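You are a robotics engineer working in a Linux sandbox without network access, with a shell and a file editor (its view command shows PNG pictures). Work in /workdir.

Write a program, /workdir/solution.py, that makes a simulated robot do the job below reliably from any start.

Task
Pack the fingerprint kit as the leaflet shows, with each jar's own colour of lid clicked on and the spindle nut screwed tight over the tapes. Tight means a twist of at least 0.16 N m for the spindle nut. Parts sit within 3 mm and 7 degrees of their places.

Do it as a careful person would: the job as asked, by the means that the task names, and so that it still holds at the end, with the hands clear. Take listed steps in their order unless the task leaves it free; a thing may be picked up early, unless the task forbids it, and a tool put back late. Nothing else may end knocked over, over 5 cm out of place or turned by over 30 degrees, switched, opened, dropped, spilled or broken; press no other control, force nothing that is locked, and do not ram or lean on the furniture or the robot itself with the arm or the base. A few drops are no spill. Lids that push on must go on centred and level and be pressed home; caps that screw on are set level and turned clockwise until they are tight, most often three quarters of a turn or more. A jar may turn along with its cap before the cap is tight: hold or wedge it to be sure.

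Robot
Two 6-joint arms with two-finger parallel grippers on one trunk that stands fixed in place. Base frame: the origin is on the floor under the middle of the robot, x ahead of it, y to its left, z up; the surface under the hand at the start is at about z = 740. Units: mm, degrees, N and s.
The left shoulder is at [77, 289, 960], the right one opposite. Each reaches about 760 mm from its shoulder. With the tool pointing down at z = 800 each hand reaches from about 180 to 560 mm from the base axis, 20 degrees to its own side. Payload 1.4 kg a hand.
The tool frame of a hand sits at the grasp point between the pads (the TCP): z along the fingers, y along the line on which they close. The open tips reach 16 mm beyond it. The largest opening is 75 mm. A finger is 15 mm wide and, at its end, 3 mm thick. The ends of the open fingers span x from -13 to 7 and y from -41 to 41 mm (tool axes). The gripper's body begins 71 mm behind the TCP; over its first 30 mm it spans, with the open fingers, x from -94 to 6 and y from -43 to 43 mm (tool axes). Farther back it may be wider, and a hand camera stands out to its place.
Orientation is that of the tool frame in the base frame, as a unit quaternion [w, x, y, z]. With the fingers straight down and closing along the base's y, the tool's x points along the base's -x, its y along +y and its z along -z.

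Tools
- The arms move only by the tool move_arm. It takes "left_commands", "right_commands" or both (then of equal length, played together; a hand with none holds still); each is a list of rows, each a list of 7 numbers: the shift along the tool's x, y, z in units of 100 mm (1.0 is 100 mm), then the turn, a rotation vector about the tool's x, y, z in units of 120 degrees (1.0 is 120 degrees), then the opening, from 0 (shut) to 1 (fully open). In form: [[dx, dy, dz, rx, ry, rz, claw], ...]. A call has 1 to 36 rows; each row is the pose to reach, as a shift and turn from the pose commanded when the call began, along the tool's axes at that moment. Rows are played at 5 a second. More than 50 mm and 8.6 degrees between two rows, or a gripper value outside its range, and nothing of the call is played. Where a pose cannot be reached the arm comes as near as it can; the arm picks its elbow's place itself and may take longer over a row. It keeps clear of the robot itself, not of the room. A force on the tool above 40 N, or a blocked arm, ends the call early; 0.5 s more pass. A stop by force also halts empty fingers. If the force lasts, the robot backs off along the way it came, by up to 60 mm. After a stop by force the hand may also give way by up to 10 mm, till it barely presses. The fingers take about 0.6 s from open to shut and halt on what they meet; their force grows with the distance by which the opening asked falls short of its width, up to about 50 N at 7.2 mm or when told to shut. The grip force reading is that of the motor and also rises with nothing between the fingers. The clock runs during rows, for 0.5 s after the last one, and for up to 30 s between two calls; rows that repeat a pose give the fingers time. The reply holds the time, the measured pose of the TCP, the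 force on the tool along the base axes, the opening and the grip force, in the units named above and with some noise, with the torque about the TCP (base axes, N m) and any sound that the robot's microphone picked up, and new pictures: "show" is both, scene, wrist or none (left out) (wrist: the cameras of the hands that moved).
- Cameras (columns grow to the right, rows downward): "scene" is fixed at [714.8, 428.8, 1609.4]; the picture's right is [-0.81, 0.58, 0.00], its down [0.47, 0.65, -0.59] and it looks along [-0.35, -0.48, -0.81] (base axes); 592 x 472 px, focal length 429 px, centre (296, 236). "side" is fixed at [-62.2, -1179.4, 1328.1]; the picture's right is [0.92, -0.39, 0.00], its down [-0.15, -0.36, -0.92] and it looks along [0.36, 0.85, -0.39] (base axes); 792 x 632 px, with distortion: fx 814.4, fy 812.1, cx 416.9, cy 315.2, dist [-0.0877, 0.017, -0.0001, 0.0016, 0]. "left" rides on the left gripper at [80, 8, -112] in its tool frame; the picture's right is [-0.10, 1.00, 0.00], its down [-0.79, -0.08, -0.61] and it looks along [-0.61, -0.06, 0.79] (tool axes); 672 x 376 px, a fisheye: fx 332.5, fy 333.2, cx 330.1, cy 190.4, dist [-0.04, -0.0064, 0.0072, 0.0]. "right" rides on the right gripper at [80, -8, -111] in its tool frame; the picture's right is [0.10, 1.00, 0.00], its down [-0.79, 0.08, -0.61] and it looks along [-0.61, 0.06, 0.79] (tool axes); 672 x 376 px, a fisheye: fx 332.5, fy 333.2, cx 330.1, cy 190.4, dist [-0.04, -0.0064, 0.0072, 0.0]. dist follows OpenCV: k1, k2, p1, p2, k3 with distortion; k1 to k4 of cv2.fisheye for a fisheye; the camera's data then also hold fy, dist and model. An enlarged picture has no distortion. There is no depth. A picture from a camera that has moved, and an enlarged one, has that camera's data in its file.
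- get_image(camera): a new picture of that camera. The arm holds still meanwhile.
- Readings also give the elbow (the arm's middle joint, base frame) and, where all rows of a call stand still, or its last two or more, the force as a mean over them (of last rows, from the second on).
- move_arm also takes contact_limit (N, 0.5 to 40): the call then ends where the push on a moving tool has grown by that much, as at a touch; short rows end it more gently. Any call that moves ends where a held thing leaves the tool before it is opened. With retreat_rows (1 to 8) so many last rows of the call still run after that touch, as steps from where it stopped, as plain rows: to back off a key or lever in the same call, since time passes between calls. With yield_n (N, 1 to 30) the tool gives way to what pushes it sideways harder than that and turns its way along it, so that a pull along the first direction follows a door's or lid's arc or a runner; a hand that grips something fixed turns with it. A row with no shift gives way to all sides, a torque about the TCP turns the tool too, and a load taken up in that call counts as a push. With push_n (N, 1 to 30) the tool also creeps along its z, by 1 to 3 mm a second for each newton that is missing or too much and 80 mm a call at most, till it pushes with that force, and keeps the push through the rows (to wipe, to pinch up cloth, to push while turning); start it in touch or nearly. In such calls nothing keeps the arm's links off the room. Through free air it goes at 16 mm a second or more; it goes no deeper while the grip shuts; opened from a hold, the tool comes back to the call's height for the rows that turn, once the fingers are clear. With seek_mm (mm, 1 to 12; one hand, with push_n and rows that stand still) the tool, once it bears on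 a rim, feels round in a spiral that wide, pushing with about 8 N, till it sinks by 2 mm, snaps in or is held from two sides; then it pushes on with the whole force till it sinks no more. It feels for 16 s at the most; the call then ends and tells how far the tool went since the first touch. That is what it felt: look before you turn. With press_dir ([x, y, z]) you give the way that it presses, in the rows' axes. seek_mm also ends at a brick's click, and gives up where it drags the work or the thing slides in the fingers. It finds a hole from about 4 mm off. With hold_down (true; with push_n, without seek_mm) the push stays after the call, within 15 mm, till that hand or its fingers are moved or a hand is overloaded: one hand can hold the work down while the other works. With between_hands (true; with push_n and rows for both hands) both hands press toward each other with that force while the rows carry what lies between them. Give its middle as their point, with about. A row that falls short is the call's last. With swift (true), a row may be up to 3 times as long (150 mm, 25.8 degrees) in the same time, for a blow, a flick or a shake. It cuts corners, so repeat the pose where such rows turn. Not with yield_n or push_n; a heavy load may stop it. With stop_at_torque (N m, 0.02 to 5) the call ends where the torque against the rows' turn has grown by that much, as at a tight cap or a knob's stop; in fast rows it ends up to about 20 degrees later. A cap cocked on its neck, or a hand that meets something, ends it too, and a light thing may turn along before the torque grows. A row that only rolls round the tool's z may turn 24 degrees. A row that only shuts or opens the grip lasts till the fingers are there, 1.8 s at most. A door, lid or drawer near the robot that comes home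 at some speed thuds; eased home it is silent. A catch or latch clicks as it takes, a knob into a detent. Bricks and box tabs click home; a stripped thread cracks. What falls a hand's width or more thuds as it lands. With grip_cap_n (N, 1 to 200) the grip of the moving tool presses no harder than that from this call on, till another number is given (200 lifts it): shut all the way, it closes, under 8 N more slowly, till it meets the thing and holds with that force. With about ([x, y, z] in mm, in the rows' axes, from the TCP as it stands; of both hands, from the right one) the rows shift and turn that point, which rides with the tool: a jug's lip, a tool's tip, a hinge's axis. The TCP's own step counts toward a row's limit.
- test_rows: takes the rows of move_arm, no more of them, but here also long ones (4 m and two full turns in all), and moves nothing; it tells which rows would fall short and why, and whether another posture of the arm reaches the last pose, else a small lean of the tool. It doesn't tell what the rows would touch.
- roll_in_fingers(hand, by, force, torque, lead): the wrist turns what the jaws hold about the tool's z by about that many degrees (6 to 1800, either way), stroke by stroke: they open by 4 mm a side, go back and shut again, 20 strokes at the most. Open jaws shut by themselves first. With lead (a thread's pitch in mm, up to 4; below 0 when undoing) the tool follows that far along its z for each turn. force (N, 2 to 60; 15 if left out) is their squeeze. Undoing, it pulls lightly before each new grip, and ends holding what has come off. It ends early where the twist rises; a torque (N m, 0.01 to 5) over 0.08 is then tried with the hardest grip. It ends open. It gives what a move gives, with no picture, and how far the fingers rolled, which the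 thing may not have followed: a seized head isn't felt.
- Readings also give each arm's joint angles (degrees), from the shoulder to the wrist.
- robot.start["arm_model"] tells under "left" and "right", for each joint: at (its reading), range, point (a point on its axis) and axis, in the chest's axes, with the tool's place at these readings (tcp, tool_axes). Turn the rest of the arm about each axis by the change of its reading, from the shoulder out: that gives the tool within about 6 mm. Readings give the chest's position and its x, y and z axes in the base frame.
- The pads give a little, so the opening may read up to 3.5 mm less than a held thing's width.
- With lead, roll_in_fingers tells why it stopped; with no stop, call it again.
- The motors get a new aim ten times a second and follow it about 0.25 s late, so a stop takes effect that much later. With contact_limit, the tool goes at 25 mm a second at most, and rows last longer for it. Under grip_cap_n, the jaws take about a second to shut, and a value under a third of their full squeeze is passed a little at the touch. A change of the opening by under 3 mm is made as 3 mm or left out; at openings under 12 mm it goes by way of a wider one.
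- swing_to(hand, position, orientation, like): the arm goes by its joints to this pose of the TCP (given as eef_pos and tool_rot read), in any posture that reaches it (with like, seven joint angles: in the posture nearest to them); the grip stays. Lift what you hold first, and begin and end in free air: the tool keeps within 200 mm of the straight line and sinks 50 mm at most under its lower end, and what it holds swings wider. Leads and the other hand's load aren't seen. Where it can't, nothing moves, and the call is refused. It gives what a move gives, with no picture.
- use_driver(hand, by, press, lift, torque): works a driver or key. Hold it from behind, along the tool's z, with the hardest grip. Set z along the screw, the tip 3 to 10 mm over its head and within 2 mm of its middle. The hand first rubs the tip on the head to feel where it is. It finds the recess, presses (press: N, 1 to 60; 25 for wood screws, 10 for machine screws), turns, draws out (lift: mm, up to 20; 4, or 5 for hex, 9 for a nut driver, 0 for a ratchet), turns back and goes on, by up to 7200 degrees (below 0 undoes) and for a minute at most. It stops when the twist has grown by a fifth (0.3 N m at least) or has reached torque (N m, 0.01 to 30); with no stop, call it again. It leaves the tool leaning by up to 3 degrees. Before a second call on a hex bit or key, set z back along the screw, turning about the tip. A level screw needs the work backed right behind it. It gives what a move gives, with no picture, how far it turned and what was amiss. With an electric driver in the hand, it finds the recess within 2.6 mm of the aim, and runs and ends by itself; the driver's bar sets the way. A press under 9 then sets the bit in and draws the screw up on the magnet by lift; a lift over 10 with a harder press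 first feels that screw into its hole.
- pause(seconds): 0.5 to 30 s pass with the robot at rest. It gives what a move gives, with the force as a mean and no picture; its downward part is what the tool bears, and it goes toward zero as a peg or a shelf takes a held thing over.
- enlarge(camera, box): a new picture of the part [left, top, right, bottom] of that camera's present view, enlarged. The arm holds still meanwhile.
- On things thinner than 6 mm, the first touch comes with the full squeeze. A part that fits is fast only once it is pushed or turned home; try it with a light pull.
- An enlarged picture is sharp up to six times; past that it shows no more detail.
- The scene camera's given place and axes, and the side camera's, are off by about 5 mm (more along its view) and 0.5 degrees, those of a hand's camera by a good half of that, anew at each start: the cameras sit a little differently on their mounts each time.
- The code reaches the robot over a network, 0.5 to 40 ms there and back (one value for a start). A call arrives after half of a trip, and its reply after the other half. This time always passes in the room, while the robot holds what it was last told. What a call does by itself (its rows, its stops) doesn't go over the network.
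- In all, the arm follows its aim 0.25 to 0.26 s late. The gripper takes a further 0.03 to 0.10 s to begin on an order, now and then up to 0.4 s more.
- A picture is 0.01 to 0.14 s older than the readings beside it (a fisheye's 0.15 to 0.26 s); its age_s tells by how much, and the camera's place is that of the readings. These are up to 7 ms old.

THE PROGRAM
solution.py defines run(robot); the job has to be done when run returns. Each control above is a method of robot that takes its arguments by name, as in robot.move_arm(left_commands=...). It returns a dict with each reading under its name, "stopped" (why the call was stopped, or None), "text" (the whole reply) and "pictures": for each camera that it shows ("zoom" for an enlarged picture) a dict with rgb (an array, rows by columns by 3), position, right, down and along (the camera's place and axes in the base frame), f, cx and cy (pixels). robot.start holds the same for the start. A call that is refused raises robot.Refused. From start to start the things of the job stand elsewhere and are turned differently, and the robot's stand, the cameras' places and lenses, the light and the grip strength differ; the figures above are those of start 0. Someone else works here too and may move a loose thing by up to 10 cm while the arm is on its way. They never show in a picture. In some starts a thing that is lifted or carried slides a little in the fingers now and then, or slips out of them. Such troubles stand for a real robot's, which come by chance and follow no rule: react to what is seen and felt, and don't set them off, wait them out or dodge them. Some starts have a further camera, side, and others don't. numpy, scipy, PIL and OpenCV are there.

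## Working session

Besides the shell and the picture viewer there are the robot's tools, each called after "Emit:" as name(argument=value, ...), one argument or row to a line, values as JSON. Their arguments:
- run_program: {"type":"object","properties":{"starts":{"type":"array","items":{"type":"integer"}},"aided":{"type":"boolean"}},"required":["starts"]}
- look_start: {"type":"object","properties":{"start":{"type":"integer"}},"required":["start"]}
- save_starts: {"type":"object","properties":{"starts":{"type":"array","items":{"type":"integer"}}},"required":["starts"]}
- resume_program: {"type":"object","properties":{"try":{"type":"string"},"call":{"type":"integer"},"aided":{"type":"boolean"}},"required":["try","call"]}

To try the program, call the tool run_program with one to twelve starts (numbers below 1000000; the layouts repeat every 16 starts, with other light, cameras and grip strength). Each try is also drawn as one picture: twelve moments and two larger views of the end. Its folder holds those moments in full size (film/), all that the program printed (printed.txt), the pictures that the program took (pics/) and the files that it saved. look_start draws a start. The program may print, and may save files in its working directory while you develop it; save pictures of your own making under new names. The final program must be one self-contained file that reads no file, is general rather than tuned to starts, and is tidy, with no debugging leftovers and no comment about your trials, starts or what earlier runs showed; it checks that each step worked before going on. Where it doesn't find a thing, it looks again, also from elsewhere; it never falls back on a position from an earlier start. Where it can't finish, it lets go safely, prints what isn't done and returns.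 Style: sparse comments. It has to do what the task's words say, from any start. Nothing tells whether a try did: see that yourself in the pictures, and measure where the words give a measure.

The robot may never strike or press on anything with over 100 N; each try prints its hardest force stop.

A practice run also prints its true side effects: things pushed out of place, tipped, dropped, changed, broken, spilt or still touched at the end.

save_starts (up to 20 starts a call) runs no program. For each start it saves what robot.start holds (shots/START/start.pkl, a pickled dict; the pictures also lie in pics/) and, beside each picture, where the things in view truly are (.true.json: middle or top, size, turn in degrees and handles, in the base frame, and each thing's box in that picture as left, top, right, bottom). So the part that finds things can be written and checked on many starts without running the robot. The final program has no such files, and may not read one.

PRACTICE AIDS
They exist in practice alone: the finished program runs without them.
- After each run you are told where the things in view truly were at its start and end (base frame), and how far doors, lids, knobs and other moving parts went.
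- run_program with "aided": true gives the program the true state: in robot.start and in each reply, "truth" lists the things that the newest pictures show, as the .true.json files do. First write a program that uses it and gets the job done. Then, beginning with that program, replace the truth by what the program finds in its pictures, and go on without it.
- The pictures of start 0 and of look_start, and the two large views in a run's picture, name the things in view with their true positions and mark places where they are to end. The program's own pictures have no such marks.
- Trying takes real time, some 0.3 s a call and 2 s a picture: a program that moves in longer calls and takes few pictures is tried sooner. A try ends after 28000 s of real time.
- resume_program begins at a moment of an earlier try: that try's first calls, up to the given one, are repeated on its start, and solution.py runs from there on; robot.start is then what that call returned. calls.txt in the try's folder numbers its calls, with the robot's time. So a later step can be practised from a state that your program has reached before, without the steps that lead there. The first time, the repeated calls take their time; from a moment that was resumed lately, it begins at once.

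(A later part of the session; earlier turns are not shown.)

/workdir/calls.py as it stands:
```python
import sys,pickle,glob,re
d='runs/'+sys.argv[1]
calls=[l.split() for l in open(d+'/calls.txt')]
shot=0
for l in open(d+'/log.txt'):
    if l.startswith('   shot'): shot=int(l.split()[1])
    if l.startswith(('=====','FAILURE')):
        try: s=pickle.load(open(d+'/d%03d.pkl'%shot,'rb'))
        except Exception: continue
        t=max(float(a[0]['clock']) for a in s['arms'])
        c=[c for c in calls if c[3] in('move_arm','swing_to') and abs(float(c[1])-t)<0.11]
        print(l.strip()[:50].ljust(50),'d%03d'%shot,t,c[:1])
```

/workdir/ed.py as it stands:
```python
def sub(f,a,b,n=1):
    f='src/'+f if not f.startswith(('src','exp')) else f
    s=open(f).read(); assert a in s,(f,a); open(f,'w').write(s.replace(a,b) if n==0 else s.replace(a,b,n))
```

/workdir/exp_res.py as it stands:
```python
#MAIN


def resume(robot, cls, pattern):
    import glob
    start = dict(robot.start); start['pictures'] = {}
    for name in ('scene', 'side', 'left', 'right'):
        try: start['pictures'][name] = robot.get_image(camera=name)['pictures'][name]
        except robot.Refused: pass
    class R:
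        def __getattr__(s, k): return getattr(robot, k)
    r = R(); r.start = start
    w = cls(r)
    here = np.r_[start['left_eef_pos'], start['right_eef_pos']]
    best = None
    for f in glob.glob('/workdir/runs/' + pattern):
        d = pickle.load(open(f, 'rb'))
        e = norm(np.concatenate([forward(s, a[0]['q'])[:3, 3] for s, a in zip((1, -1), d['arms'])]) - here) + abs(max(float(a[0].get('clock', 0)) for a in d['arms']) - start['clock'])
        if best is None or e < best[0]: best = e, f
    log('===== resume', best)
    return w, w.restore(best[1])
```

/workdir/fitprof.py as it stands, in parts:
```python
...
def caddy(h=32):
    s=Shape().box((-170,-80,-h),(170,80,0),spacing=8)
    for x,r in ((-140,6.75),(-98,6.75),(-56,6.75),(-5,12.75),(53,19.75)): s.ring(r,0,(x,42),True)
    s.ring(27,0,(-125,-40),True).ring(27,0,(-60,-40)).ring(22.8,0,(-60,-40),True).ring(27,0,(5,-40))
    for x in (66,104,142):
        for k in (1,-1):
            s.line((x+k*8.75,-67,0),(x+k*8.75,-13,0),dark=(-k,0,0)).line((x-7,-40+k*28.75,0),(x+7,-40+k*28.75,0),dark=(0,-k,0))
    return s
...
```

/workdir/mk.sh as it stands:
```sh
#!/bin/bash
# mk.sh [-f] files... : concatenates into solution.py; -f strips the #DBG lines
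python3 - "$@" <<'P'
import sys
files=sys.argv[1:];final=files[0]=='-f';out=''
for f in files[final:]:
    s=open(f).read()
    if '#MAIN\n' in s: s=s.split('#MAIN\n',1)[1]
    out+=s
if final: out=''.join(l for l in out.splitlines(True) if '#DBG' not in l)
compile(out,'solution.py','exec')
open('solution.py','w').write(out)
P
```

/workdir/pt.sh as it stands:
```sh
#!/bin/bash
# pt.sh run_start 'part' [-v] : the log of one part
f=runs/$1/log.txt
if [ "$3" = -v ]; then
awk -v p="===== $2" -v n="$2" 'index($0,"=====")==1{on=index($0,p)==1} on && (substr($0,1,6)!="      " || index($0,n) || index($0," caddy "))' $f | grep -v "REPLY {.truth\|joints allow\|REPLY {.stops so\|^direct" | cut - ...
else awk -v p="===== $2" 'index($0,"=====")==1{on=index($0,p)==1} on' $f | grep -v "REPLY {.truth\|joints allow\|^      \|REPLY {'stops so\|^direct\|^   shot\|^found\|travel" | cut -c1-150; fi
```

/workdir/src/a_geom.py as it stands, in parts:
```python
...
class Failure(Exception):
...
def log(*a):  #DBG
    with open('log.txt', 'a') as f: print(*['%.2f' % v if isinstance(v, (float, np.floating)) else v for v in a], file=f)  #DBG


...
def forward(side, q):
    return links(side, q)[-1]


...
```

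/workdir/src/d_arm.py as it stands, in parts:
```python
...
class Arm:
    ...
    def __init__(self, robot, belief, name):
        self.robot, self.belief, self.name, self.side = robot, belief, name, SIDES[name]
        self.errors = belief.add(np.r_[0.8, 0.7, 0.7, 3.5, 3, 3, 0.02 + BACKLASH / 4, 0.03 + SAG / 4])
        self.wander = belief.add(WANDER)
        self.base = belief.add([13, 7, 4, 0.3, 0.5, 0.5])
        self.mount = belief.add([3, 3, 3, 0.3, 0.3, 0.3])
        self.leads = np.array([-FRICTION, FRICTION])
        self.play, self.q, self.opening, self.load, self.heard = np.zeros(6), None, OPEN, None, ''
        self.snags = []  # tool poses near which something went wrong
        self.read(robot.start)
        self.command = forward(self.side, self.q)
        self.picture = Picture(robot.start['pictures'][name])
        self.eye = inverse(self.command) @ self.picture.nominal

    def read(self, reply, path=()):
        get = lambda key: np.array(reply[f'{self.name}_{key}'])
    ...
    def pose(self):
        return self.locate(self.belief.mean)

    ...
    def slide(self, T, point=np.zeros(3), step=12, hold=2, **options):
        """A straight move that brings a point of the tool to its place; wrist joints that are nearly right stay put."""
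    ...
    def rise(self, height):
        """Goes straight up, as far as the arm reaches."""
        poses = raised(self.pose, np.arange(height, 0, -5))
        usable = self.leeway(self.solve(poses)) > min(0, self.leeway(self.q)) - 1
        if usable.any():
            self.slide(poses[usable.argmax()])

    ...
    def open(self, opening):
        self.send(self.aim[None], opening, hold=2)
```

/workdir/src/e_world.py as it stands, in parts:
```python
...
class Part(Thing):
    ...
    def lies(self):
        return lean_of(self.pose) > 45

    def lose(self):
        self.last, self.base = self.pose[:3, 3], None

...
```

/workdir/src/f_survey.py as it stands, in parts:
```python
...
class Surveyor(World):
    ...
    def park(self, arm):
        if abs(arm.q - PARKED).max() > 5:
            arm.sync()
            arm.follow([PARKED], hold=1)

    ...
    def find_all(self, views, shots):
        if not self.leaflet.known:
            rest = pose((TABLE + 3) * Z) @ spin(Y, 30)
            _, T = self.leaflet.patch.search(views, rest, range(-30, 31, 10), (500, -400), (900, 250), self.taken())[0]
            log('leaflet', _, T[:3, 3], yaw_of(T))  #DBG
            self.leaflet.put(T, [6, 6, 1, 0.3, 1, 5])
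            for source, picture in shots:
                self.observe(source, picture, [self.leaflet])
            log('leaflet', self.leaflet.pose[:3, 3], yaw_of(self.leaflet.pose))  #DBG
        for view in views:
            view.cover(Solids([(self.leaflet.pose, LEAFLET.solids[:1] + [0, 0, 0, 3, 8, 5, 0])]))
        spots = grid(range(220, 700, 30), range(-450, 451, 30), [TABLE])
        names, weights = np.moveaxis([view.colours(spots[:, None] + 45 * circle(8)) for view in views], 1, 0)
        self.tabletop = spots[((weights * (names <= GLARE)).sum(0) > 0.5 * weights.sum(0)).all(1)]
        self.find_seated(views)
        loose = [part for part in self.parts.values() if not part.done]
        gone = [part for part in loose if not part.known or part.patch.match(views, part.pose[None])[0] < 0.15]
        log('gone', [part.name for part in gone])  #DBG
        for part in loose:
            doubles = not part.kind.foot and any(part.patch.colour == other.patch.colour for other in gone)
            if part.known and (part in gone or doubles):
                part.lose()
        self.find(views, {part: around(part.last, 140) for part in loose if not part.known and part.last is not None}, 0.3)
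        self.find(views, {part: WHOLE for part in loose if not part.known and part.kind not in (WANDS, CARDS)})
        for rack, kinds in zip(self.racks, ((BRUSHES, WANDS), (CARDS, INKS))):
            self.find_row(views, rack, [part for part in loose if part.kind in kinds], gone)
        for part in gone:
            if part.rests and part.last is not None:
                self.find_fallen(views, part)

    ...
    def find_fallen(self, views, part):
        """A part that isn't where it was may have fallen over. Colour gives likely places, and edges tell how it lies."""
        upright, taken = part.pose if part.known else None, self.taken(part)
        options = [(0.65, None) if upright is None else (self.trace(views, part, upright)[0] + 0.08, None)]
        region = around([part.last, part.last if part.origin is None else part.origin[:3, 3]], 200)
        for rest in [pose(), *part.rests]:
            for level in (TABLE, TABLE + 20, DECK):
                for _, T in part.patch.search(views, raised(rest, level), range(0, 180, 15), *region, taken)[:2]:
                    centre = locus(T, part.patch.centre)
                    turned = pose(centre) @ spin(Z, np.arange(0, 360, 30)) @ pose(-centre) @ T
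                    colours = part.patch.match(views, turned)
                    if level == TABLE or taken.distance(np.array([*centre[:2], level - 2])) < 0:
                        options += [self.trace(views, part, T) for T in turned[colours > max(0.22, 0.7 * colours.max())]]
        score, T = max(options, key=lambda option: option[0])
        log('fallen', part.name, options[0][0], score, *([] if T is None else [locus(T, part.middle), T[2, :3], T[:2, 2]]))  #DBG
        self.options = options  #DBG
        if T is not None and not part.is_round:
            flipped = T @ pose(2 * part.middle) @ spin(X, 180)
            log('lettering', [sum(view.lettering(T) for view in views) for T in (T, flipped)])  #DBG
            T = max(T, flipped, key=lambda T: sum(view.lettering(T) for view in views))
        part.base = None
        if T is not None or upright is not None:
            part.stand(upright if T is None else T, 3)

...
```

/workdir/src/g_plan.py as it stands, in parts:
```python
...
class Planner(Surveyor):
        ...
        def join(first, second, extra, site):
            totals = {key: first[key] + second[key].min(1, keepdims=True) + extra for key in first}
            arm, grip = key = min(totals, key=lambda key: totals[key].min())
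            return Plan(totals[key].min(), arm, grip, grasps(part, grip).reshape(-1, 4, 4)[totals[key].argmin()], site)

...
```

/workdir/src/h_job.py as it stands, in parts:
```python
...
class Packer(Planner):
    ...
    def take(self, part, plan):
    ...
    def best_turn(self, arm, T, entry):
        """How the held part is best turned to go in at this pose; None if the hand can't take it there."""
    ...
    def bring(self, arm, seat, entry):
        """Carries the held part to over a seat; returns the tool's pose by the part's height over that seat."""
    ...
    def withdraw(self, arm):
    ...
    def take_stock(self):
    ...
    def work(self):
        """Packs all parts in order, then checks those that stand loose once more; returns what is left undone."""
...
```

```bash
cd /workdir && ./pt.sh 069_start142 'black lid' | cut -c1-150; ./pt.sh 069_start204 'black lid' | cut -c1-150
```

```text
===== black lid 47.56
plan black lid 10.70 left Grip(width=44.8, tips=2.5, heading=None) pitch -15.00 heading 12.00 site None q [-15.3   62.52  64.97  64.73  90.    -0.9 ]
    lower [1.73 0.94 0.99] dq [ 0.35  2.98 -0.52 -2.13 -0.68  0.  ] err [-0.02  0.5  -0.43  0.66 -0.2   0.02]
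    DOUBT black lid left share [0.68] [0.74] merit 14.12 14.50 [-0.21 -0.69 -0.22  0.01 -0.01 -0.  ]
    DOUBT black lid left+scene+side share [0.68 0.88 0.75] [0.74 0.95 0.75] merit 39.36 51.56 [-0.21 -0.69 -0.22  0.01 -0.01 -0.  ]
    lower [-1.62 -1.77  0.47] dq [ 0.13  3.08  0.18 -2.31  0.    0.  ] err [-0.1   0.11 -0.21 -0.23  0.2   0.  ]
    lower [-1.83 -1.14  0.34] dq [-0.11  0.97  0.45 -1.35  0.    0.  ] err [-0.12  0.17 -0.4  -0.09 -0.04  0.05]
    lower [-1.29 -0.48  0.31] dq [ 0.22  0.83  0.62 -1.5   0.    0.  ] err [-0.07 -0.06  0.04 -0.34 -0.   -0.02]
  off [ 1.33 -0.19  0.05  0.06  0.36  0.25]
  gripped 43.10
  in hand [ 1.15  0.13 -0.16 -0.29 -0.43  0.24] 43.10
  bring -43.87 [40.87 56.41 64.75 71.29 89.59 -1.03]
  align [ 2.46 -1.68 36.64] 0.95 +- [0.16 0.1  0.45 0.34 0.3  0.71] force [-7.6  5.9  0.1] cams 1
    lower [ 0.08 -0.21 -0.09] dq [-0.39  1.86  0.09 -1.21  0.    0.  ] err [-0.01  0.42 -0.68  0.62  0.02  0.35]
  align [ 0.64  0.32 22.6 ] 0.81 +- [0.14 0.1  0.42 0.32 0.31 0.71] force [-1.2  1.2  1.5] cams 1
    lower [ 0.59 -0.71  0.57] dq [ 0.1   1.35 -0.01 -0.68  0.    0.  ] err [-0.23  0.4  -0.42  0.52 -0.12 -0.05]
  crept 7 13.57 [ 0.11 -0.31  7.88] force 6.40
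  crept 3 7.88 [ 0.1  -0.31  7.78] force 5.30
  RIM
    DOUBT black lid left+scene+side share [0.72 0.37 0.18] [0.47 1.   0.95] merit 0.96 17.04 [-1.08  0.25  7.64  0.1   0.15  0.  ]
  NOT SEEN in hand
  align [ 0.94  1.11 35.1 ] 0.18 +- [0.06 0.07 0.11 0.23 0.24 0.74] force [-0.9 -0.6 -2.1] cams 3
    lower [-1.47  1.53 -2.42] dq [ 0.12  0.34  2.51 -2.92  0.    0.  ] err [ 0.1   0.03 -0.68  0.35  0.03 -0.05]
    DOUBT black lid left share [0.52] [0.67] merit -26.82 11.94 [-1.9  -0.44 -1.29 -0.56  1.19 -0.01]
    DOUBT black lid left+scene+side share [0.52 1.   0.77] [0.63 0.93 0.88] merit -5.21 45.29 [-1.84 -0.41 -1.37 -0.54  1.06 -0.01]
  align [-1.96 -1.74 19.58] 1.24 +- [0.06 0.07 0.11 0.25 0.22 1.02] force [-0.4  0.4  1.8] cams 3
    lower [-0.91  1.2  -0.18] dq [-0.01 -0.43  1.64 -2.53  0.    0.  ] err [-0.05 -0.21  0.15 -0.39 -0.04  0.01]
    lower [-1.19  1.41 -1.54] dq [ 0.07  0.84  1.06 -1.57  0.    0.  ] err [ 0.02 -0.19 -0.2  -0.04  0.02  0.06]
    lower [-0.86  0.99 -1.09] dq [ 0.25  0.67  1.22 -2.    0.    0.  ] err [ 0.    0.06 -0.44  0.23 -0.01 -0.02]
  crept 7 11.91 [-1.95 -1.69  9.18] force 4.50
  RIM
  align [ 0.34  0.77 34.73] 0.98 +- [0.05 0.06 0.1  0.19 0.2  1.02] force [ 6.4 -5.3 -1.4] cams 3
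    lower [ 1.65 -1.27 -0.3 ] dq [-0.18  2.09 -0.41 -0.66  0.    0.  ] err [-0.   -0.37  0.7  -0.13 -0.04 -0.07]
  align [ 0.56  2.85 22.61] 0.31 +- [0.11 0.08 0.28 0.2  0.3  1.02] force [-6.8  4.6 -0.3] cams 1
    lower [-0.39  0.36 -1.46] dq [ 0.1   0.43  1.63 -1.73  0.    0.  ] err [-0.01 -0.14 -0.14  0.17  0.06  0.03]
  crept 7 11.54 [-1.95  0.3   9.2 ] force 6.50
  RIM
  align [-0.36 -0.7  34.31] 0.32 +- [0.05 0.05 0.09 0.16 0.19 1.02] force [ 4.8 -3.2 -2.3] cams 3
    lower [ 0.39 -0.37  0.64] dq [-0.45  0.65  1.83 -2.42  0.    0.  ] err [-0.01 -0.22  0.51 -0.36  0.   -0.08]
  align [-0.66 -0.22 23.66] 0.34 +- [0.11 0.08 0.28 0.18 0.29 1.02] force [-0.8  0.2  2. ] cams 1
    lower [-0.07 -0.48 -0.47] dq [-0.07  0.88  0.94 -1.57  0.    0.  ] err [-0.08  0.17 -0.34  0.4   0.01 -0.01]
  crept 7 12.53 [-1.53 -1.17  8.29] force 6.80
  RIM
  align [-0.11  0.17 34.46] 0.13 +- [0.05 0.05 0.09 0.15 0.19 1.03] force [ 0.3 -1.4 -3.7] cams 3
    lower [0.32 0.08 0.62] dq [ 0.49  0.41  2.3  -2.68  0.    0.  ] err [ 0.03 -0.01  0.16 -0.13 -0.03 -0.03]
  align [-0.39 -1.05 23.39] 0.18 +- [0.11 0.08 0.28 0.17 0.29 1.03] force [-0.3  0.   2.2] cams 1
    lower [-0.49  0.24 -0.2 ] dq [ 0.1   0.94  0.75 -1.49  0.    0.  ] err [-0.02  0.26 -0.52  0.37  0.   -0.05]
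  crept 7 12.80 [-1.01 -1.86  7.6 ] force 4.50
  crept 2 7.60 [-1.07 -1.9   7.51] force 8.40
  RIM
  align [-0.29  0.42 35.08] 0.49 +- [0.05 0.05 0.09 0.15 0.19 1.03] force [-1.2  0.8 -2.2] cams 3
    lower [ 0.03 -0.58 -0.82] dq [ 0.62  1.63  0.33 -1.44  0.    0.  ] err [-0.08 -0.12  0.06  0.12  0.02 -0.09]
    DOUBT black lid left share [0.62] [0.75] merit 11.86 13.65 [-0.39 -0.02  0.33 -0.27  0.79 -0.01]
    DOUBT black lid left+scene+side share [0.64 0.96 0.95] [0.76 0.96 0.93] merit 64.43 64.74 [-0.13 -0.18 -0.26 -1.01  0.76 -0.06]
  align [ 1.97 -0.54 21.34] 0.47 +- [0.05 0.06 0.1  0.26 0.22 1.24] force [-4.1  3.8  0.4] cams 3
    lower [-0.87  0.29  0.87] dq [-0.39 -0.17  1.91 -2.24  0.    0.  ] err [-0.09  0.09  0.03 -0.26 -0.03  0.02]
  crept 7 13.87 [ 0.29 -1.4   7.48] force 5.20
  crept 2 7.48 [ 1.06 -0.4   3.86] force 0.60
  press 14 [ 2.15  0.7  -1.36] 0.62 [-4.7  4.2  7.9] [0.08 0.02 0.01]
    REPLY {'heard': 'snap'} ['heard: snap']
  press 22 [ 1.62  0.23 -4.1 ] 0.67 [ 3.6 -2.5 18.5] [0.2  0.11 0.01]
===== black lid 49.19
plan black lid 12.63 left Grip(width=44.8, tips=2.5, heading=None) pitch 10.00 heading -24.00 site None q [ 20.09  38.88 104.41  24.02  89.6   -3.75]
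    lower [ 1.44  0.06 -0.24] dq [ 0.34  2.48  1.48 -4.    0.    0.  ] err [ 0.12 -0.16  0.23  0.05  0.02  0.01]
    lower [ 1.76 -0.04 -0.65] dq [-0.01  2.86  1.42 -4.14  0.    0.  ] err [ 0.15 -0.02 -0.11  0.55  0.01  0.29]
    lower [-0.24  0.22  0.33] dq [ 0.13  1.32  0.17 -1.43  0.    0.  ] err [ 0.   -0.12  0.37 -0.51 -0.03 -0.06]
  off [ 0.19  0.07 -0.38 -0.19  0.31  0.18]
  gripped 43.20
  in hand [ 0.63 -0.29  0.07 -0.39  0.24  0.15] 43.20
  bring -36.61 [36.58 55.06 61.89 50.15 90.53 -0.09]
  align [ 0.6  -2.55 36.1 ] 0.38 +- [0.27 0.18 0.35 0.22 0.23 0.71] force [-8.   5.1  0.2] cams 1
    lower [ 0.59 -0.56 -0.38] dq [-0.23  1.03  1.17 -2.36  0.    0.  ] err [-0.01  0.07 -0.21  0.37  0.02  0.05]
  align [ 0.42  0.26 22.44] 0.41 +- [0.24 0.16 0.31 0.19 0.22 0.71] force [-5.8  3.9  1. ] cams 1
    lower [ 0.85 -0.22  0.57] dq [-0.01  0.57  1.12 -1.54  0.    0.  ] err [ 0.03 -0.12  0.35 -0.18 -0.05 -0.04]
  crept 7 13.57 [0.99 1.74 9.55] force 6.40
  RIM
  align [-0.94 -0.81 34.3 ] 0.19 +- [0.07 0.08 0.07 0.16 0.19 0.72] force [-0.9  1.5 -2.8] cams 3
    lower [ 0.23 -0.27 -0.99] dq [ 0.12  1.11  0.91 -1.93  0.    0.  ] err [-0.11  0.19 -0.58  0.62 -0.09 -0.06]
  align [-0.21  0.28 21.47] 0.15 +- [0.15 0.12 0.19 0.15 0.21 0.72] force [ 3.1 -1.7  0.9] cams 1
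    lower [ 0.99 -1.19  1.5 ] dq [ 0.08  0.61  0.82 -1.3   0.    0.  ] err [-0.02 -0.23  0.76 -0.45  0.06 -0.03]
    lower [ 1.86 -1.62  0.81] dq [ 0.06  0.56  1.13 -1.75  0.    0.  ] err [-0.14 -0.04  0.25  0.25 -0.06 -0.03]
    lower [ 0.31 -0.09  0.85] dq [-0.03  0.8   0.7  -1.33  0.    0.  ] err [ 0.03  0.12 -0.04  0.03 -0.01  0.03]
  crept 7 13.85 [-0.24  0.42  9.38] force 7.40
  RIM
  align [-0.18 -0.69 31.8 ] 0.29 +- [0.07 0.07 0.07 0.14 0.19 0.72] force [ 1.1 -0.9 -3.2] cams 3
    lower [ 0.57 -0.55 -0.14] dq [-0.26  0.51  1.42 -2.18  0.    0.  ] err [-0.03 -0.18  0.29 -0.08 -0.03  0.04]
  align [-0.44  2.11 23.02] 0.10 +- [0.15 0.12 0.19 0.14 0.21 0.72] force [-0.7 -0.1  0.3] cams 1
    lower [ 0.76 -0.66  0.54] dq [ 0.04  0.32  1.71 -1.98  0.    0.  ] err [-0.03 -0.04  0.2  -0.   -0.   -0.01]
  crept 7 13.54 [-0.66  1.76  9.38] force 8.30
  RIM
    DOUBT caddy left share [0.91] [0.92] merit 17.24 20.58 [ 1.47  0.19  1.4   0.16 -0.14 -0.04]
  align [-2.11  0.04 33.52] 0.06 +- [0.07 0.08 0.07 0.14 0.2  0.72] force [ 9.2 -5.3 -0.8] cams 3
    lower [0.16 0.72 0.9 ] dq [ 0.14  0.54  1.77 -2.32  0.    0.  ] err [ 0.08  0.08  0.05 -0.22 -0.01 -0.02]
  align [-1.73 -0.02 24.65] 0.08 +- [0.16 0.12 0.19 0.14 0.21 0.72] force [0.5 0.6 2.7] cams 1
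    lower [-0.01  0.1  -0.04] dq [ 0.06  0.46  1.84 -2.37  0.    0.  ] err [-0.   -0.01  0.01 -0.04 -0.04 -0.03]
  crept 7 12.96 [-1.75 -0.59  1.6 ] force 2.40
  press 14 [-2.4  -1.28 -0.96] 0.10 [-1.   0.9 12.5] [0.05 0.03 0.01]
    REPLY {'heard': 'snap'} ['heard: snap']
  press 22 [-2.45 -1.88 -3.84] 0.08 [-1.8  2.3 22.4] [ 0.11  0.15 -0.01]
```

```bash
cd /workdir && python3 - <<'EOF'
from ed import sub
sub('d_arm.py','''                self.command = forward(self.side, self.q)
                return reply['stopped'] or 'out of reach'
''','''                self.command = forward(self.side, self.q)
                if 'left the tool' in str(reply['stopped']):
                    raise Failure('it has slipped out of the fingers')
                return reply['stopped'] or 'out of reach'
''')
sub('f_survey.py','''            if part.rests and part.last is not None:
''','''            if part.last is not None and (part.rests or part.origin is not None):
''')
sub('f_survey.py','''"""A part that isn't where it was may have fallen over. Colour gives likely places, and edges tell how it lies."""''','''"""A part may have fallen over, or onto something. Colour gives likely places, and edges tell how it lies."""''')
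s='''#MAIN


def misplace(packer, part, where):
    plan = packer.plan(part)
    packer.way, packer.setbacks = plan, 0
    packer.take(part, plan)
    arm = plan.arm
    for xy in where:
        site = packer.caddy.pose @ pose([*xy, 0])
        if packer.best_turn(arm, site, 0) is not None: break
    target = packer.bring(arm, lambda: site, 0)
    arm.slide(target(6))
    arm.open(arm.width + 12); packer.robot.pause(seconds=1)
    arm.rise(60)
    log('MISPLACED', part.name, site[:3, 3])
    part.lose(); arm.load = None


def run(robot):
    packer, _ = resume(robot, Packer, '069_start*/d*.pkl')
    packer.unsure = False
    jobs = {'black lid': [(-77, 45), (-30, 45)], 'white lid': [(85, -40), (22, 45)], 'red lid': [(24, 50), (-77, 45)], 'lower tape': [(-77, 45), (22, 45)], 'spindle nut': [(-120, 45), (-30, 50)]}
    attempt = packer.attempt
    def hooked(step, part, tries):
        if step == packer.pack and part.name in jobs:
            try:
                if packer.unsure: packer.take_stock()
                misplace(packer, part, jobs.pop(part.name))
            except Exception as e:
                log('FAILURE (topple)', part.name, __import__('traceback').format_exc())
            packer.unsure = True
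        return attempt(step, part, tries if step != packer.pack else 5)
    packer.attempt = hooked
    undone = packer.work()
    for arm in packer.arms:
        packer.withdraw(arm); packer.park(arm)
    print('Not done: ' + ', '.join(undone) if undone else 'The kit is packed.')
'''
open('exp_deck.py','w').write(s)
EOF
./mk.sh src/[a-h]*.py exp_res.py exp_deck.py; python3 calls.py 069_start144; python3 calls.py 069_start210
```

```text
===== white jar 35.50                              d040 134.6 [['70', '134.6', 's', 'move_arm']]
===== red jar 41.10                                d048 172.7 [['93', '172.7', 's', 'move_arm']]
===== black lid 46.22                              d056 209.1 [['116', '209.1', 's', 'move_arm']]
===== white lid 50.45                              d063 249.9 [['141', '249.9', 's', 'move_arm']]
===== red lid 54.84                                d068 285.8 [['163', '285.8', 's', 'move_arm']]
===== white cards 59.81                            d077 331.2 [['194', '331.2', 's', 'move_arm']]
===== black cards 63.81                            d085 370.5 [['218', '370.5', 's', 'move_arm']]
===== ink box 65.92                                d091 401.9 [['239', '401.9', 's', 'move_arm']]
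===== lower tape 67.76                             d097 434.4 [['263', '434.4', 's', 'move_arm']]
===== upper tape 71.27                             d107 475.8 [['292', '475.8', 's', 'move_arm']]
===== spindle nut 74.05                            d113 515.6 [['314', '515.6', 's', 'move_arm']]
===== torch 87.66                                  d139 840.8 [['446', '840.8', 's', 'move_arm']]
===== loupe 92.29                                  d147 882.4 [['469', '882.4', 's', 'move_arm']]
===== outer brush 98.36                            d157 917.8 [['494', '917.8', 's', 'move_arm']]
===== inner brush 102.55                           d163 957.3 [['517', '957.3', 's', 'move_arm']]
===== wand 108.84                                  d169 991.8 [['538', '991.8', 's', 'move_arm']]
===== white cards 118.65                           d181 1029.9 [['565', '1029.9', 's', 'move_arm']]
===== black cards 119.56                           d183 1036.4 [['568', '1036.4', 's', 'move_arm']]
===== ink box 120.24                               d185 1036.4 [['568', '1036.4', 's', 'move_arm']]
===== torch 120.80                                 d187 1036.4 [['568', '1036.4', 's', 'move_arm']]
===== loupe 121.47                                 d189 1036.4 [['568', '1036.4', 's', 'move_arm']]
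===== outer brush 122.25                           d191 1036.4 [['568', '1036.4', 's', 'move_arm']]
===== inner brush 122.74                           d193 1036.4 [['568', '1036.4', 's', 'move_arm']]
===== wand 123.32                                  d195 1036.4 [['568', '1036.4', 's', 'move_arm']]
===== white jar 42.49                              d040 145.7 [['73', '145.7', 's', 'move_arm']]
===== red jar 48.60                                d048 185.5 [['99', '185.5', 's', 'move_arm']]
===== black lid 59.06                              d060 241.0 [['134', '241.0', 's', 'move_arm']]
===== white lid 63.29                              d069 295.4 [['173', '295.4', 's', 'move_arm']]
===== red lid 66.29                                d074 328.5 [['195', '328.5', 's', 'move_arm']]
===== white cards 69.18                            d079 371.8 [['223', '371.8', 's', 'move_arm']]
===== black cards 73.20                            d089 410.1 [['250', '410.1', 's', 'move_arm']]
===== ink box 78.80                                d101 452.0 [['283', '452.0', 's', 'move_arm']]
===== lower tape 81.10                             d107 480.8 [['304', '480.8', 's', 'move_arm']]
===== upper tape 86.75                             d115 522.1 [['327', '522.1', 's', 'move_arm']]
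===== spindle nut 90.55                            d121 562.9 [['354', '562.9', 's', 'move_arm']]
===== torch 102.22                                 d140 825.5 [['448', '825.5', 's', 'move_arm']]
===== loupe 105.96                                 d150 863.0 [['475', '863.0', 's', 'move_arm']]
===== outer brush 110.29                           d156 898.2 [['497', '898.2', 's', 'move_arm']]
===== inner brush 114.93                           d162 935.5 [['520', '935.5', 's', 'move_arm']]
===== wand 120.63                                  d172 968.6 [['545', '968.6', 's', 'move_arm']]
===== white cards 127.41                           d184 1002.7 [['571', '1002.7', 's', 'move_arm']]
===== black cards 128.33                           d186 1008.5 [['574', '1008.5', 's', 'move_arm']]
===== ink box 128.98                               d188 1008.5 [['574', '1008.5', 's', 'move_arm']]
===== torch 129.56                                 d190 1008.5 [['574', '1008.5', 's', 'move_arm']]
===== loupe 130.31                                 d192 1008.5 [['574', '1008.5', 's', 'move_arm']]
===== outer brush 131.16                           d194 1008.5 [['574', '1008.5', 's', 'move_arm']]
===== inner brush 132.10                           d196 1008.5 [['574', '1008.5', 's', 'move_arm']]
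===== wand 133.14                                  d198 1008.5 [['574', '1008.5', 's', 'move_arm']]
```

Emit:
resume_program(
  try="069_start144",
  call=116,
)

```text
start 144: the program ran to its end; ended at 1876 s after 1022 calls; force stops 0; side effects: none; picture: runs/070_start144/film.png
truly, at the start (base frame, mm): kit caddy middle [383.0, -36.0, 788.0], turned 5.0 degrees; powder jar middle [244.0, 143.0, 763.0], turned -52.0 degrees; powder jar middle [378.0, 354.0, 763.0], turned -165.0 degrees; powder jar middle [554.0, 276.0, 763.0], turned 99.0 degrees; powder brush middle [454.0, 245.0, 813.0], turned -94.0 degrees; powder brush middle [447.0, 141.0, 813.0], turned -94.0 degrees; magnetic wand middle [451.0, 193.0, 797.0], turned -94.0 degrees; card pack middle [407.0, -379.0, 781.0], turned -120.0 degrees; card pack middle [383.0, -421.0, 781.0], turned -120.0 degrees; ink box middle [431.0, -337.0, 781.0], turned -120.0 degrees; ultraviolet torch middle [553.0, -347.0, 783.0], turned 137.0 degrees; brass loupe middle [547.0, -223.0, 762.0], turned -136.0 degrees; lifting tape roll middle [271.0, -316.0, 752.0], turned 0.0 degrees; lifting tape roll middle [232.0, -424.0, 752.0], turned -110.0 degrees; jar lid middle [370.0, 265.0, 747.0], turned 87.0 degrees; jar lid middle [360.0, 162.0, 747.0], turned -32.0 degrees
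truly, at the end (base frame, mm): kit caddy middle [383.0, -36.0, 788.0], turned 5.0 degrees; powder jar middle [262.0, -88.0, 775.0], turned -126.0 degrees; powder jar middle [326.0, -82.0, 775.0], turned -146.0 degrees; powder jar middle [390.0, -75.0, 775.0], turned 60.0 degrees; powder brush middle [240.0, -7.0, 819.0], turned 168.0 degrees; powder brush middle [365.0, 144.0, 749.0], turned -158.0 degrees; magnetic wand middle [324.0, 0.0, 803.0], turned -176.0 degrees; card pack middle [452.0, -70.0, 785.0], turned -175.0 degrees; card pack middle [491.0, -66.0, 785.0], turned -175.0 degrees; ink box middle [528.0, -63.0, 785.0], turned -175.0 degrees; ultraviolet torch middle [374.0, 6.0, 795.0], turned -85.0 degrees; brass loupe middle [431.0, 11.0, 774.0], turned -131.0 degrees; lifting tape roll middle [271.0, 6.0, 786.0], turned 163.0 degrees; lifting tape roll middle [504.0, 16.0, 786.0], turned 76.0 degrees; jar lid middle [262.0, -88.0, 796.0], turned -18.0 degrees; jar lid middle [326.0, -82.0, 796.0], turned -83.0 degrees
upper tape: it is not where it was seen
upper tape: no grip reaches it
upper tape: no grip reaches it
upper tape: no grip reaches it
upper tape: no grip reaches it
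inner brush: the arm was stopped on its way down
inner brush: the arm was stopped on its way down
inner brush: it did not stay where it was put
inner brush: the arm was stopped on its way down
inner brush: it has swivelled too far in the fingers
wand: the arm was stopped on its way down
wand: the arm was stopped on its way down
Not done: upper tape, spindle nut, inner brush
```

```bash
cd /workdir; python3 st.py 070; grep -h "^fallen\|^found\|MISPLACED\|FAILURE\|^gone\|=====\|^plan" runs/070_*/log.txt | cut -c1-170
```

```text
## 070_start144
   white lid: L5/13 R-10/12 snap
   red lid: L20/15 R-5/12 snap
   lower tape: R25/10 R-25/11
   upper tape: R-25/10 F(it is not where it was s) F(no grip reaches it)*4
   inner brush: L-5/2 F(the arm was stopped on i)*2 F(it did not stay where it) L-60/16 F(the arm was stopped on i) F(it has swivelled too far)
   wand: L-5/2 F(the arm was stopped on i)*2 L-10/3
===== resume (np.float64(1.0320143046800687), '/workdir/runs/069_start144/d056.pkl')
===== black jar 0.57
===== white jar 0.97
===== red jar 1.34
===== black lid 1.72
plan black lid 11.83 left Grip(width=44.8, tips=2.5, heading=None) pitch -0.00 heading 48.00 site None q [  0.59  34.83 114.53  32.77  90.7   50.54]
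MISPLACED black lid [302.09   7.54 774.13]
gone ['black lid']
found black lid 0.37 [306.27  27.04] 0.00 next [0.   0.35]
found spindle nut 0.82 [ 302.   -178.01] 0.00 next [0.   0.37]
fallen black lid 0.25 1.19 [301.87   7.03 781.5 ] [0. 0. 1.] [0. 0.]
plan black lid 11.98 left Grip(width=44.8, tips=2.5, heading=None) pitch -0.00 heading -58.50 site None q [51.14 44.92 85.91 50.98 90.5  -5.38]
===== white lid 30.75
plan white lid 12.93 left Grip(width=44.8, tips=2.5, heading=None) pitch 5.00 heading -72.00 site None q [ 27.44  34.89 113.03  30.42  87.07 -42.25]
MISPLACED white lid [401.1   16.69 774.12]
gone ['white lid']
found white lid 0.32 [412.88  38.09] 0.00 next []
fallen white lid 0.21 1.26 [400.24  15.86 781.5 ] [0. 0. 1.] [0. 0.]
plan white lid 12.31 right Grip(width=44.8, tips=2.5, heading=None) pitch -10.00 heading 118.50 site None q [ 52.65  56.5   65.26  57.37  97.63 -66.89]
===== red lid 58.04
plan red lid 15.12 left Grip(width=44.8, tips=2.5, heading=None) pitch 20.00 heading -48.00 site None q [ 19.06  66.01  53.29  44.77  80.76 -25.48]
MISPLACED red lid [403.16  21.69 774.13]
gone ['red lid']
found red lid 0.33 [412.65  43.38] 0.00 next []
fallen red lid 0.68 1.25 [401.24  22.18 781.5 ] [0. 0. 1.] [0. 0.]
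plan red lid 12.20 right Grip(width=44.8, tips=2.5, heading=None) pitch -5.00 heading 108.00 site None q [ 50.81  57.94  61.13  58.67  92.71 -58.44]
===== white cards 85.18
plan white cards 4.85 right Grip(width=56, tips=44, heading=0) pitch 5.00 heading 60.04 site None q [ -8.99  26.07 111.92  35.38  85.24 -70.25]
===== black cards 87.75
plan black cards 5.90 right Grip(width=56, tips=44, heading=0) pitch 10.00 heading 60.24 site None q [-19.53  22.66 116.37  34.13  80.24 -80.75]
===== ink box 90.37
plan ink box 7.58 right Grip(width=56, tips=44, heading=0) pitch 20.00 heading 60.26 site None q [ -8.95  24.48 114.22  29.49  70.9  -69.26]
===== lower tape 92.15
plan lower tape 10.50 right Grip(width=54, tips=5, heading=None) pitch 25.00 heading -84.00 site None q [  6.2    7.96 153.58  14.72 114.75  89.23]
MISPLACED lower tape [302.65   5.89 774.16]
gone ['lower tape']
found upper tape 0.61 [ 235.25 -421.39] 0.00 next []
fallen lower tape 0.65 1.06 [ 234.14 -420.53  752.  ] [0. 0. 1.] [0. 0.]
plan lower tape 11.47 right Grip(width=54, tips=5, heading=None) pitch -25.00 heading -40.50 site None q [-40.2   39.75 116.37  44.43  89.79  -0.56]
===== upper tape 127.73
plan upper tape 9.96 right Grip(width=54, tips=5, heading=None) pitch -25.00 heading -48.00 site None q [-42.96  39.33 116.68  44.24  87.61   3.84]
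FAILURE upper tape it is not where it was seen 
gone ['upper tape']
found upper tape 0.23 [311.75  25.75] 0.00 next []
FAILURE upper tape no grip reaches it 
gone []
FAILURE upper tape no grip reaches it 
gone []
FAILURE upper tape no grip reaches it 
gone []
FAILURE upper tape no grip reaches it 
===== spindle nut 215.49
===== torch 215.49
gone []
plan torch 4.41 right Grip(width=28.8, tips=64, heading=None) pitch -0.00 heading -108.00 site None q [-10.73  51.89  65.12  58.1   89.77  96.02]
===== loupe 233.07
plan loupe 5.03 right Grip(width=35, tips=29, heading=None) pitch 10.00 heading 12.00 site None q [ 9.13 55.69 65.43 44.16 88.91 -4.07]
===== outer brush 237.51
plan outer brush 1.88 left Grip(width=24, tips=112, heading=None) pitch -5.00 heading 38.24 site None q [ 2.52 44.54 68.4  73.08 87.28 42.85]
===== inner brush 242.66
plan inner brush 2.31 left Grip(width=24, tips=112, heading=None) pitch -5.00 heading -93.76 site None q [ 29.09  43.4   70.2   70.49  95.13 -62.48]
FAILURE inner brush the arm was stopped on its way down 
FAILURE inner brush the arm was stopped on its way down 
FAILURE inner brush it did not stay where it was put 
gone ['inner brush']
fallen inner brush 0.65 1.07 [369.3  147.95 749.2 ] [-1.    0.    0.05] [-0.4   0.91]
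plan inner brush 16.18 left Grip(width=24, tips=112, heading=None) pitch -60.00 heading -66.32 site None q [ 14.56  22.7  136.09   5.54  69.21 -46.32]
FAILURE inner brush the arm was stopped on its way down 
FAILURE inner brush it has swivelled too far in the fingers 
===== wand 303.21
plan wand 2.00 left Grip(width=15.8, tips=80, heading=None) pitch -5.00 heading -45.76 site None q [ 18.7   50.06  65.53  70.63  92.87 -24.61]
FAILURE wand the arm was stopped on its way down 
FAILURE wand the arm was stopped on its way down 
plan wand 2.58 left Grip(width=15.8, tips=80, heading=None) pitch -10.00 heading -40.02 site None q [ 15.47  50.75  64.37  72.4   89.11 -22.5 ]
===== white cards 319.94
===== black cards 320.64
===== ink box 321.20
===== torch 321.67
===== loupe 322.31
===== outer brush 323.04
===== inner brush 323.44
===== wand 323.45
```

View /workdir/runs/070_start144/film.png

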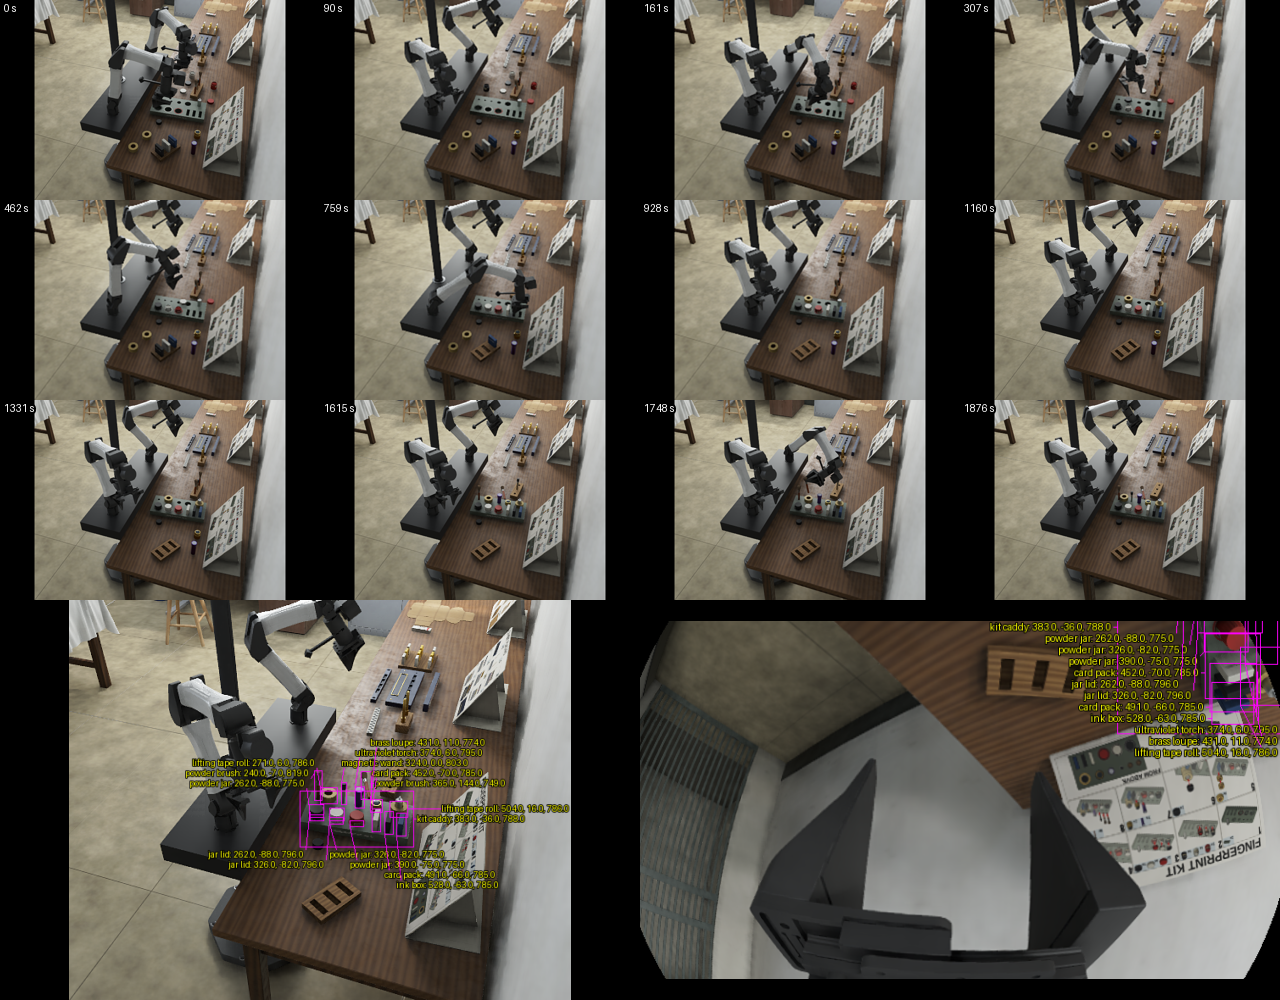

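```bash
cd /workdir; ./pt.sh 070_start144 'inner brush' | cut -c1-170 | head -70
```

```text
===== inner brush 242.66
plan inner brush 2.31 left Grip(width=24, tips=112, heading=None) pitch -5.00 heading -93.76 site None q [ 29.09  43.4   70.2   70.49  95.13 -62.48]
    DOUBT caddy left share [0.74] [0.79] merit 13.29 15.01 [-0.59 -0.64  1.24 -0.   -0.1  -0.29]
    DOUBT inner brush left share [0.51] [0.69] merit 0.58 14.33 [ 0.85  0.15 -0.16  0.01  0.03  0.  ]
    DOUBT inner brush left+scene+side share [0.5  0.84 0.81] [0.67 0.84 0.79] merit 44.40 46.34 [ 0.01  0.65 -0.11  0.25  0.42  0.  ]
    lower [ 0.35 -0.5   1.33] dq [ 0.34 -0.26  4.76 -5.01  0.    0.  ] err [-0.06  0.14 -0.    0.01 -0.    0.16]
    lower [ 0.11  0.83 -1.57] dq [-0.31  1.32  5.71 -6.67  0.    0.  ] err [ 0.1  -0.33  0.11 -0.11 -0.01  0.21]
  off [0.61 0.09 1.62 0.14 0.57 0.46]
  gripped 22.20
  in hand [-3.03 -0.91  2.62 -0.46  1.13  0.47] 22.20
  bring -55.09 [53.25 42.95 70.31 74.78 90.3   0.11]
  align [ 0.68 -0.48 48.17] 0.10 +- [0.29 0.11 0.41 0.06 0.13 0.7 ] force [-4.6  6.7 -2.4] cams 1
    lower [-11.36  17.05   4.77] dq [ 0.03  0.07  2.92 -3.01  0.    0.63] err [-0.01  0.19 -0.12 -3.36 -0.22 -0.06]
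    DOUBT inner brush left share [0.31] [0.67] merit -3.04 4.01 [-20.93  -0.24   5.    -0.07   9.51   0.03]
    DOUBT inner brush left+scene+side share [0.31 0.31 0.18] [0.66 0.88 0.58] merit -19.47 18.36 [-20.91  -0.24   5.02  -0.07   9.51   0.03]
  align [-0.17  1.01 43.06] 5.91 +- [0.21 0.08 0.17 0.06 0.12 0.86] force [ 2.5 -4.1  9.1] cams 3
    REPLY {} ['left hand out of reach, approached as far as the arm can: row 3 (row 3: joint 4 at its end (1 is at the shoulder); short by 6.0 mm and 
    BLOCKED [-8.72 12.73 16.49]
FAILURE inner brush the arm was stopped on its way down 
    SYNC REFUSED
  bring -1.11 [43.92 44.15 71.74 77.   79.6  44.02]
    SYNC REFUSED
    DOUBT inner brush left share [0.3] [0.82] merit -1.01 5.18 [-22.64   0.48   4.56   0.24  10.44  -0.12]
    DOUBT inner brush left+scene+side share [0.3  0.17 0.18] [0.82 0.92 0.86] merit -23.23 44.58 [-22.69   0.5    4.55   0.24  10.45  -0.13]
  align [ 31.04 -13.76  47.95] 12.55 +- [0.04 0.07 0.08 0.04 0.03 0.88] force [-6.2  5.6 -1.7] cams 3
    REPLY {} ['left hand out of reach, approached as far as the arm can: row 6 (row 6: joint 4 at its end (1 is at the shoulder); short by 1.0 mm and 
    BLOCKED [  4.56 -12.03   5.23]
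FAILURE inner brush the arm was stopped on its way down 
    SYNC REFUSED
  bring -106.14 [ 35.84  48.8   69.97  72.66 114.83 -66.14]
    SYNC REFUSED
    DOUBT inner brush left share [0.37] [0.97] merit -6.13 10.37 [-35.33   0.31   5.44   0.15  15.95   0.01]
    DOUBT inner brush left+scene+side share [0.38 0.4  0.  ] [0.97 0.91 0.92] merit -16.32 33.11 [-35.31   0.31   5.44   0.15  15.95   0.01]
  colour -0.07 share [0.4] [71]
FAILURE inner brush it did not stay where it was put 
gone ['inner brush']
fallen inner brush 0.65 1.07 [369.3  147.95 749.2 ] [-1.    0.    0.05] [-0.4   0.91]
plan inner brush 16.18 left Grip(width=24, tips=112, heading=None) pitch -60.00 heading -66.32 site None q [ 14.56  22.7  136.09   5.54  69.21 -46.32]
    DOUBT inner brush left share [0.66] [0.83] merit 1.42 15.24 [ 0.21  1.28  0.09  0.42 -0.07 -0.02]
    DOUBT inner brush left+scene+side share [0.67 0.4  0.47] [0.83 0.74 0.79] merit 5.06 53.51 [ 0.21  1.28  0.1   0.42 -0.08 -0.02]
    lower [-1.29  0.45 -0.84] dq [ 0.18  3.36  1.36 -4.95  0.    0.  ] err [ 0.   -0.12 -0.03 -0.26 -0.06  0.07]
    lower [-0.76 -0.66 -0.38] dq [ 0.05  6.18  1.72 -8.15  0.    0.  ] err [-0.11 -0.08 -0.06  0.08  0.05 -0.1 ]
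  off [-0.1  -0.93  0.47  0.15  0.   -0.35]
  gripped 21.60
  in hand [-0.34 -0.63 -0.35 -0.3  -0.12 -0.35] 21.60
  bring 47.69 [26.89 48.18 92.34 66.5  33.62 62.79]
    DOUBT inner brush left share [0.33] [0.82] merit -3.38 12.99 [-22.45  -0.04   1.6   -0.04  10.76   0.01]
    DOUBT inner brush left+scene+side share [0.34 0.23 0.26] [0.82 0.89 0.85] merit -20.60 57.00 [-22.32  -0.04   1.61  -0.04  10.69   0.01]
  align [16.25 14.1  50.72] 10.83 +- [0.07 0.06 0.08 0.04 0.04 0.75] force [-5.9  1.3  0.8] cams 3
    BLOCKED [-2.26 -3.47  8.43]
FAILURE inner brush the arm was stopped on its way down 
  bring 47.75 [26.06 57.07 86.63 77.24 25.35 50.64]
    DOUBT inner brush left share [0.42] [0.78] merit -3.40 9.22 [-22.6   -0.73   2.1   -0.37  10.79   0.19]
    DOUBT inner brush left+scene+side share [0.41 0.27 0.32] [0.84 0.94 0.85] merit -18.53 51.08 [-25.1   -0.89   2.32  -0.42  12.15   0.48]
  align [18.12 17.12 51.75] 11.74 +- [0.07 0.07 0.08 0.04 0.04 0.78] force [-1.4  0.4  1.8] cams 3
FAILURE inner brush it has swivelled too far in the fingers 
  bring -67.31 [ 23.9   31.91 118.67  28.19  87.16 -41.  ]
    DOUBT inner brush left share [0.49] [0.83] merit 5.20 14.55 [ 7.63  1.49  0.63  0.64 -3.25 -0.02]
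    DOUBT inner brush left+scene+side share [0.49 0.47 0.19] [0.83 0.93 0.88] merit -20.57 56.93 [ 7.63  1.49  0.63  0.64 -3.24 -0.02]
===== inner brush 323.44
```

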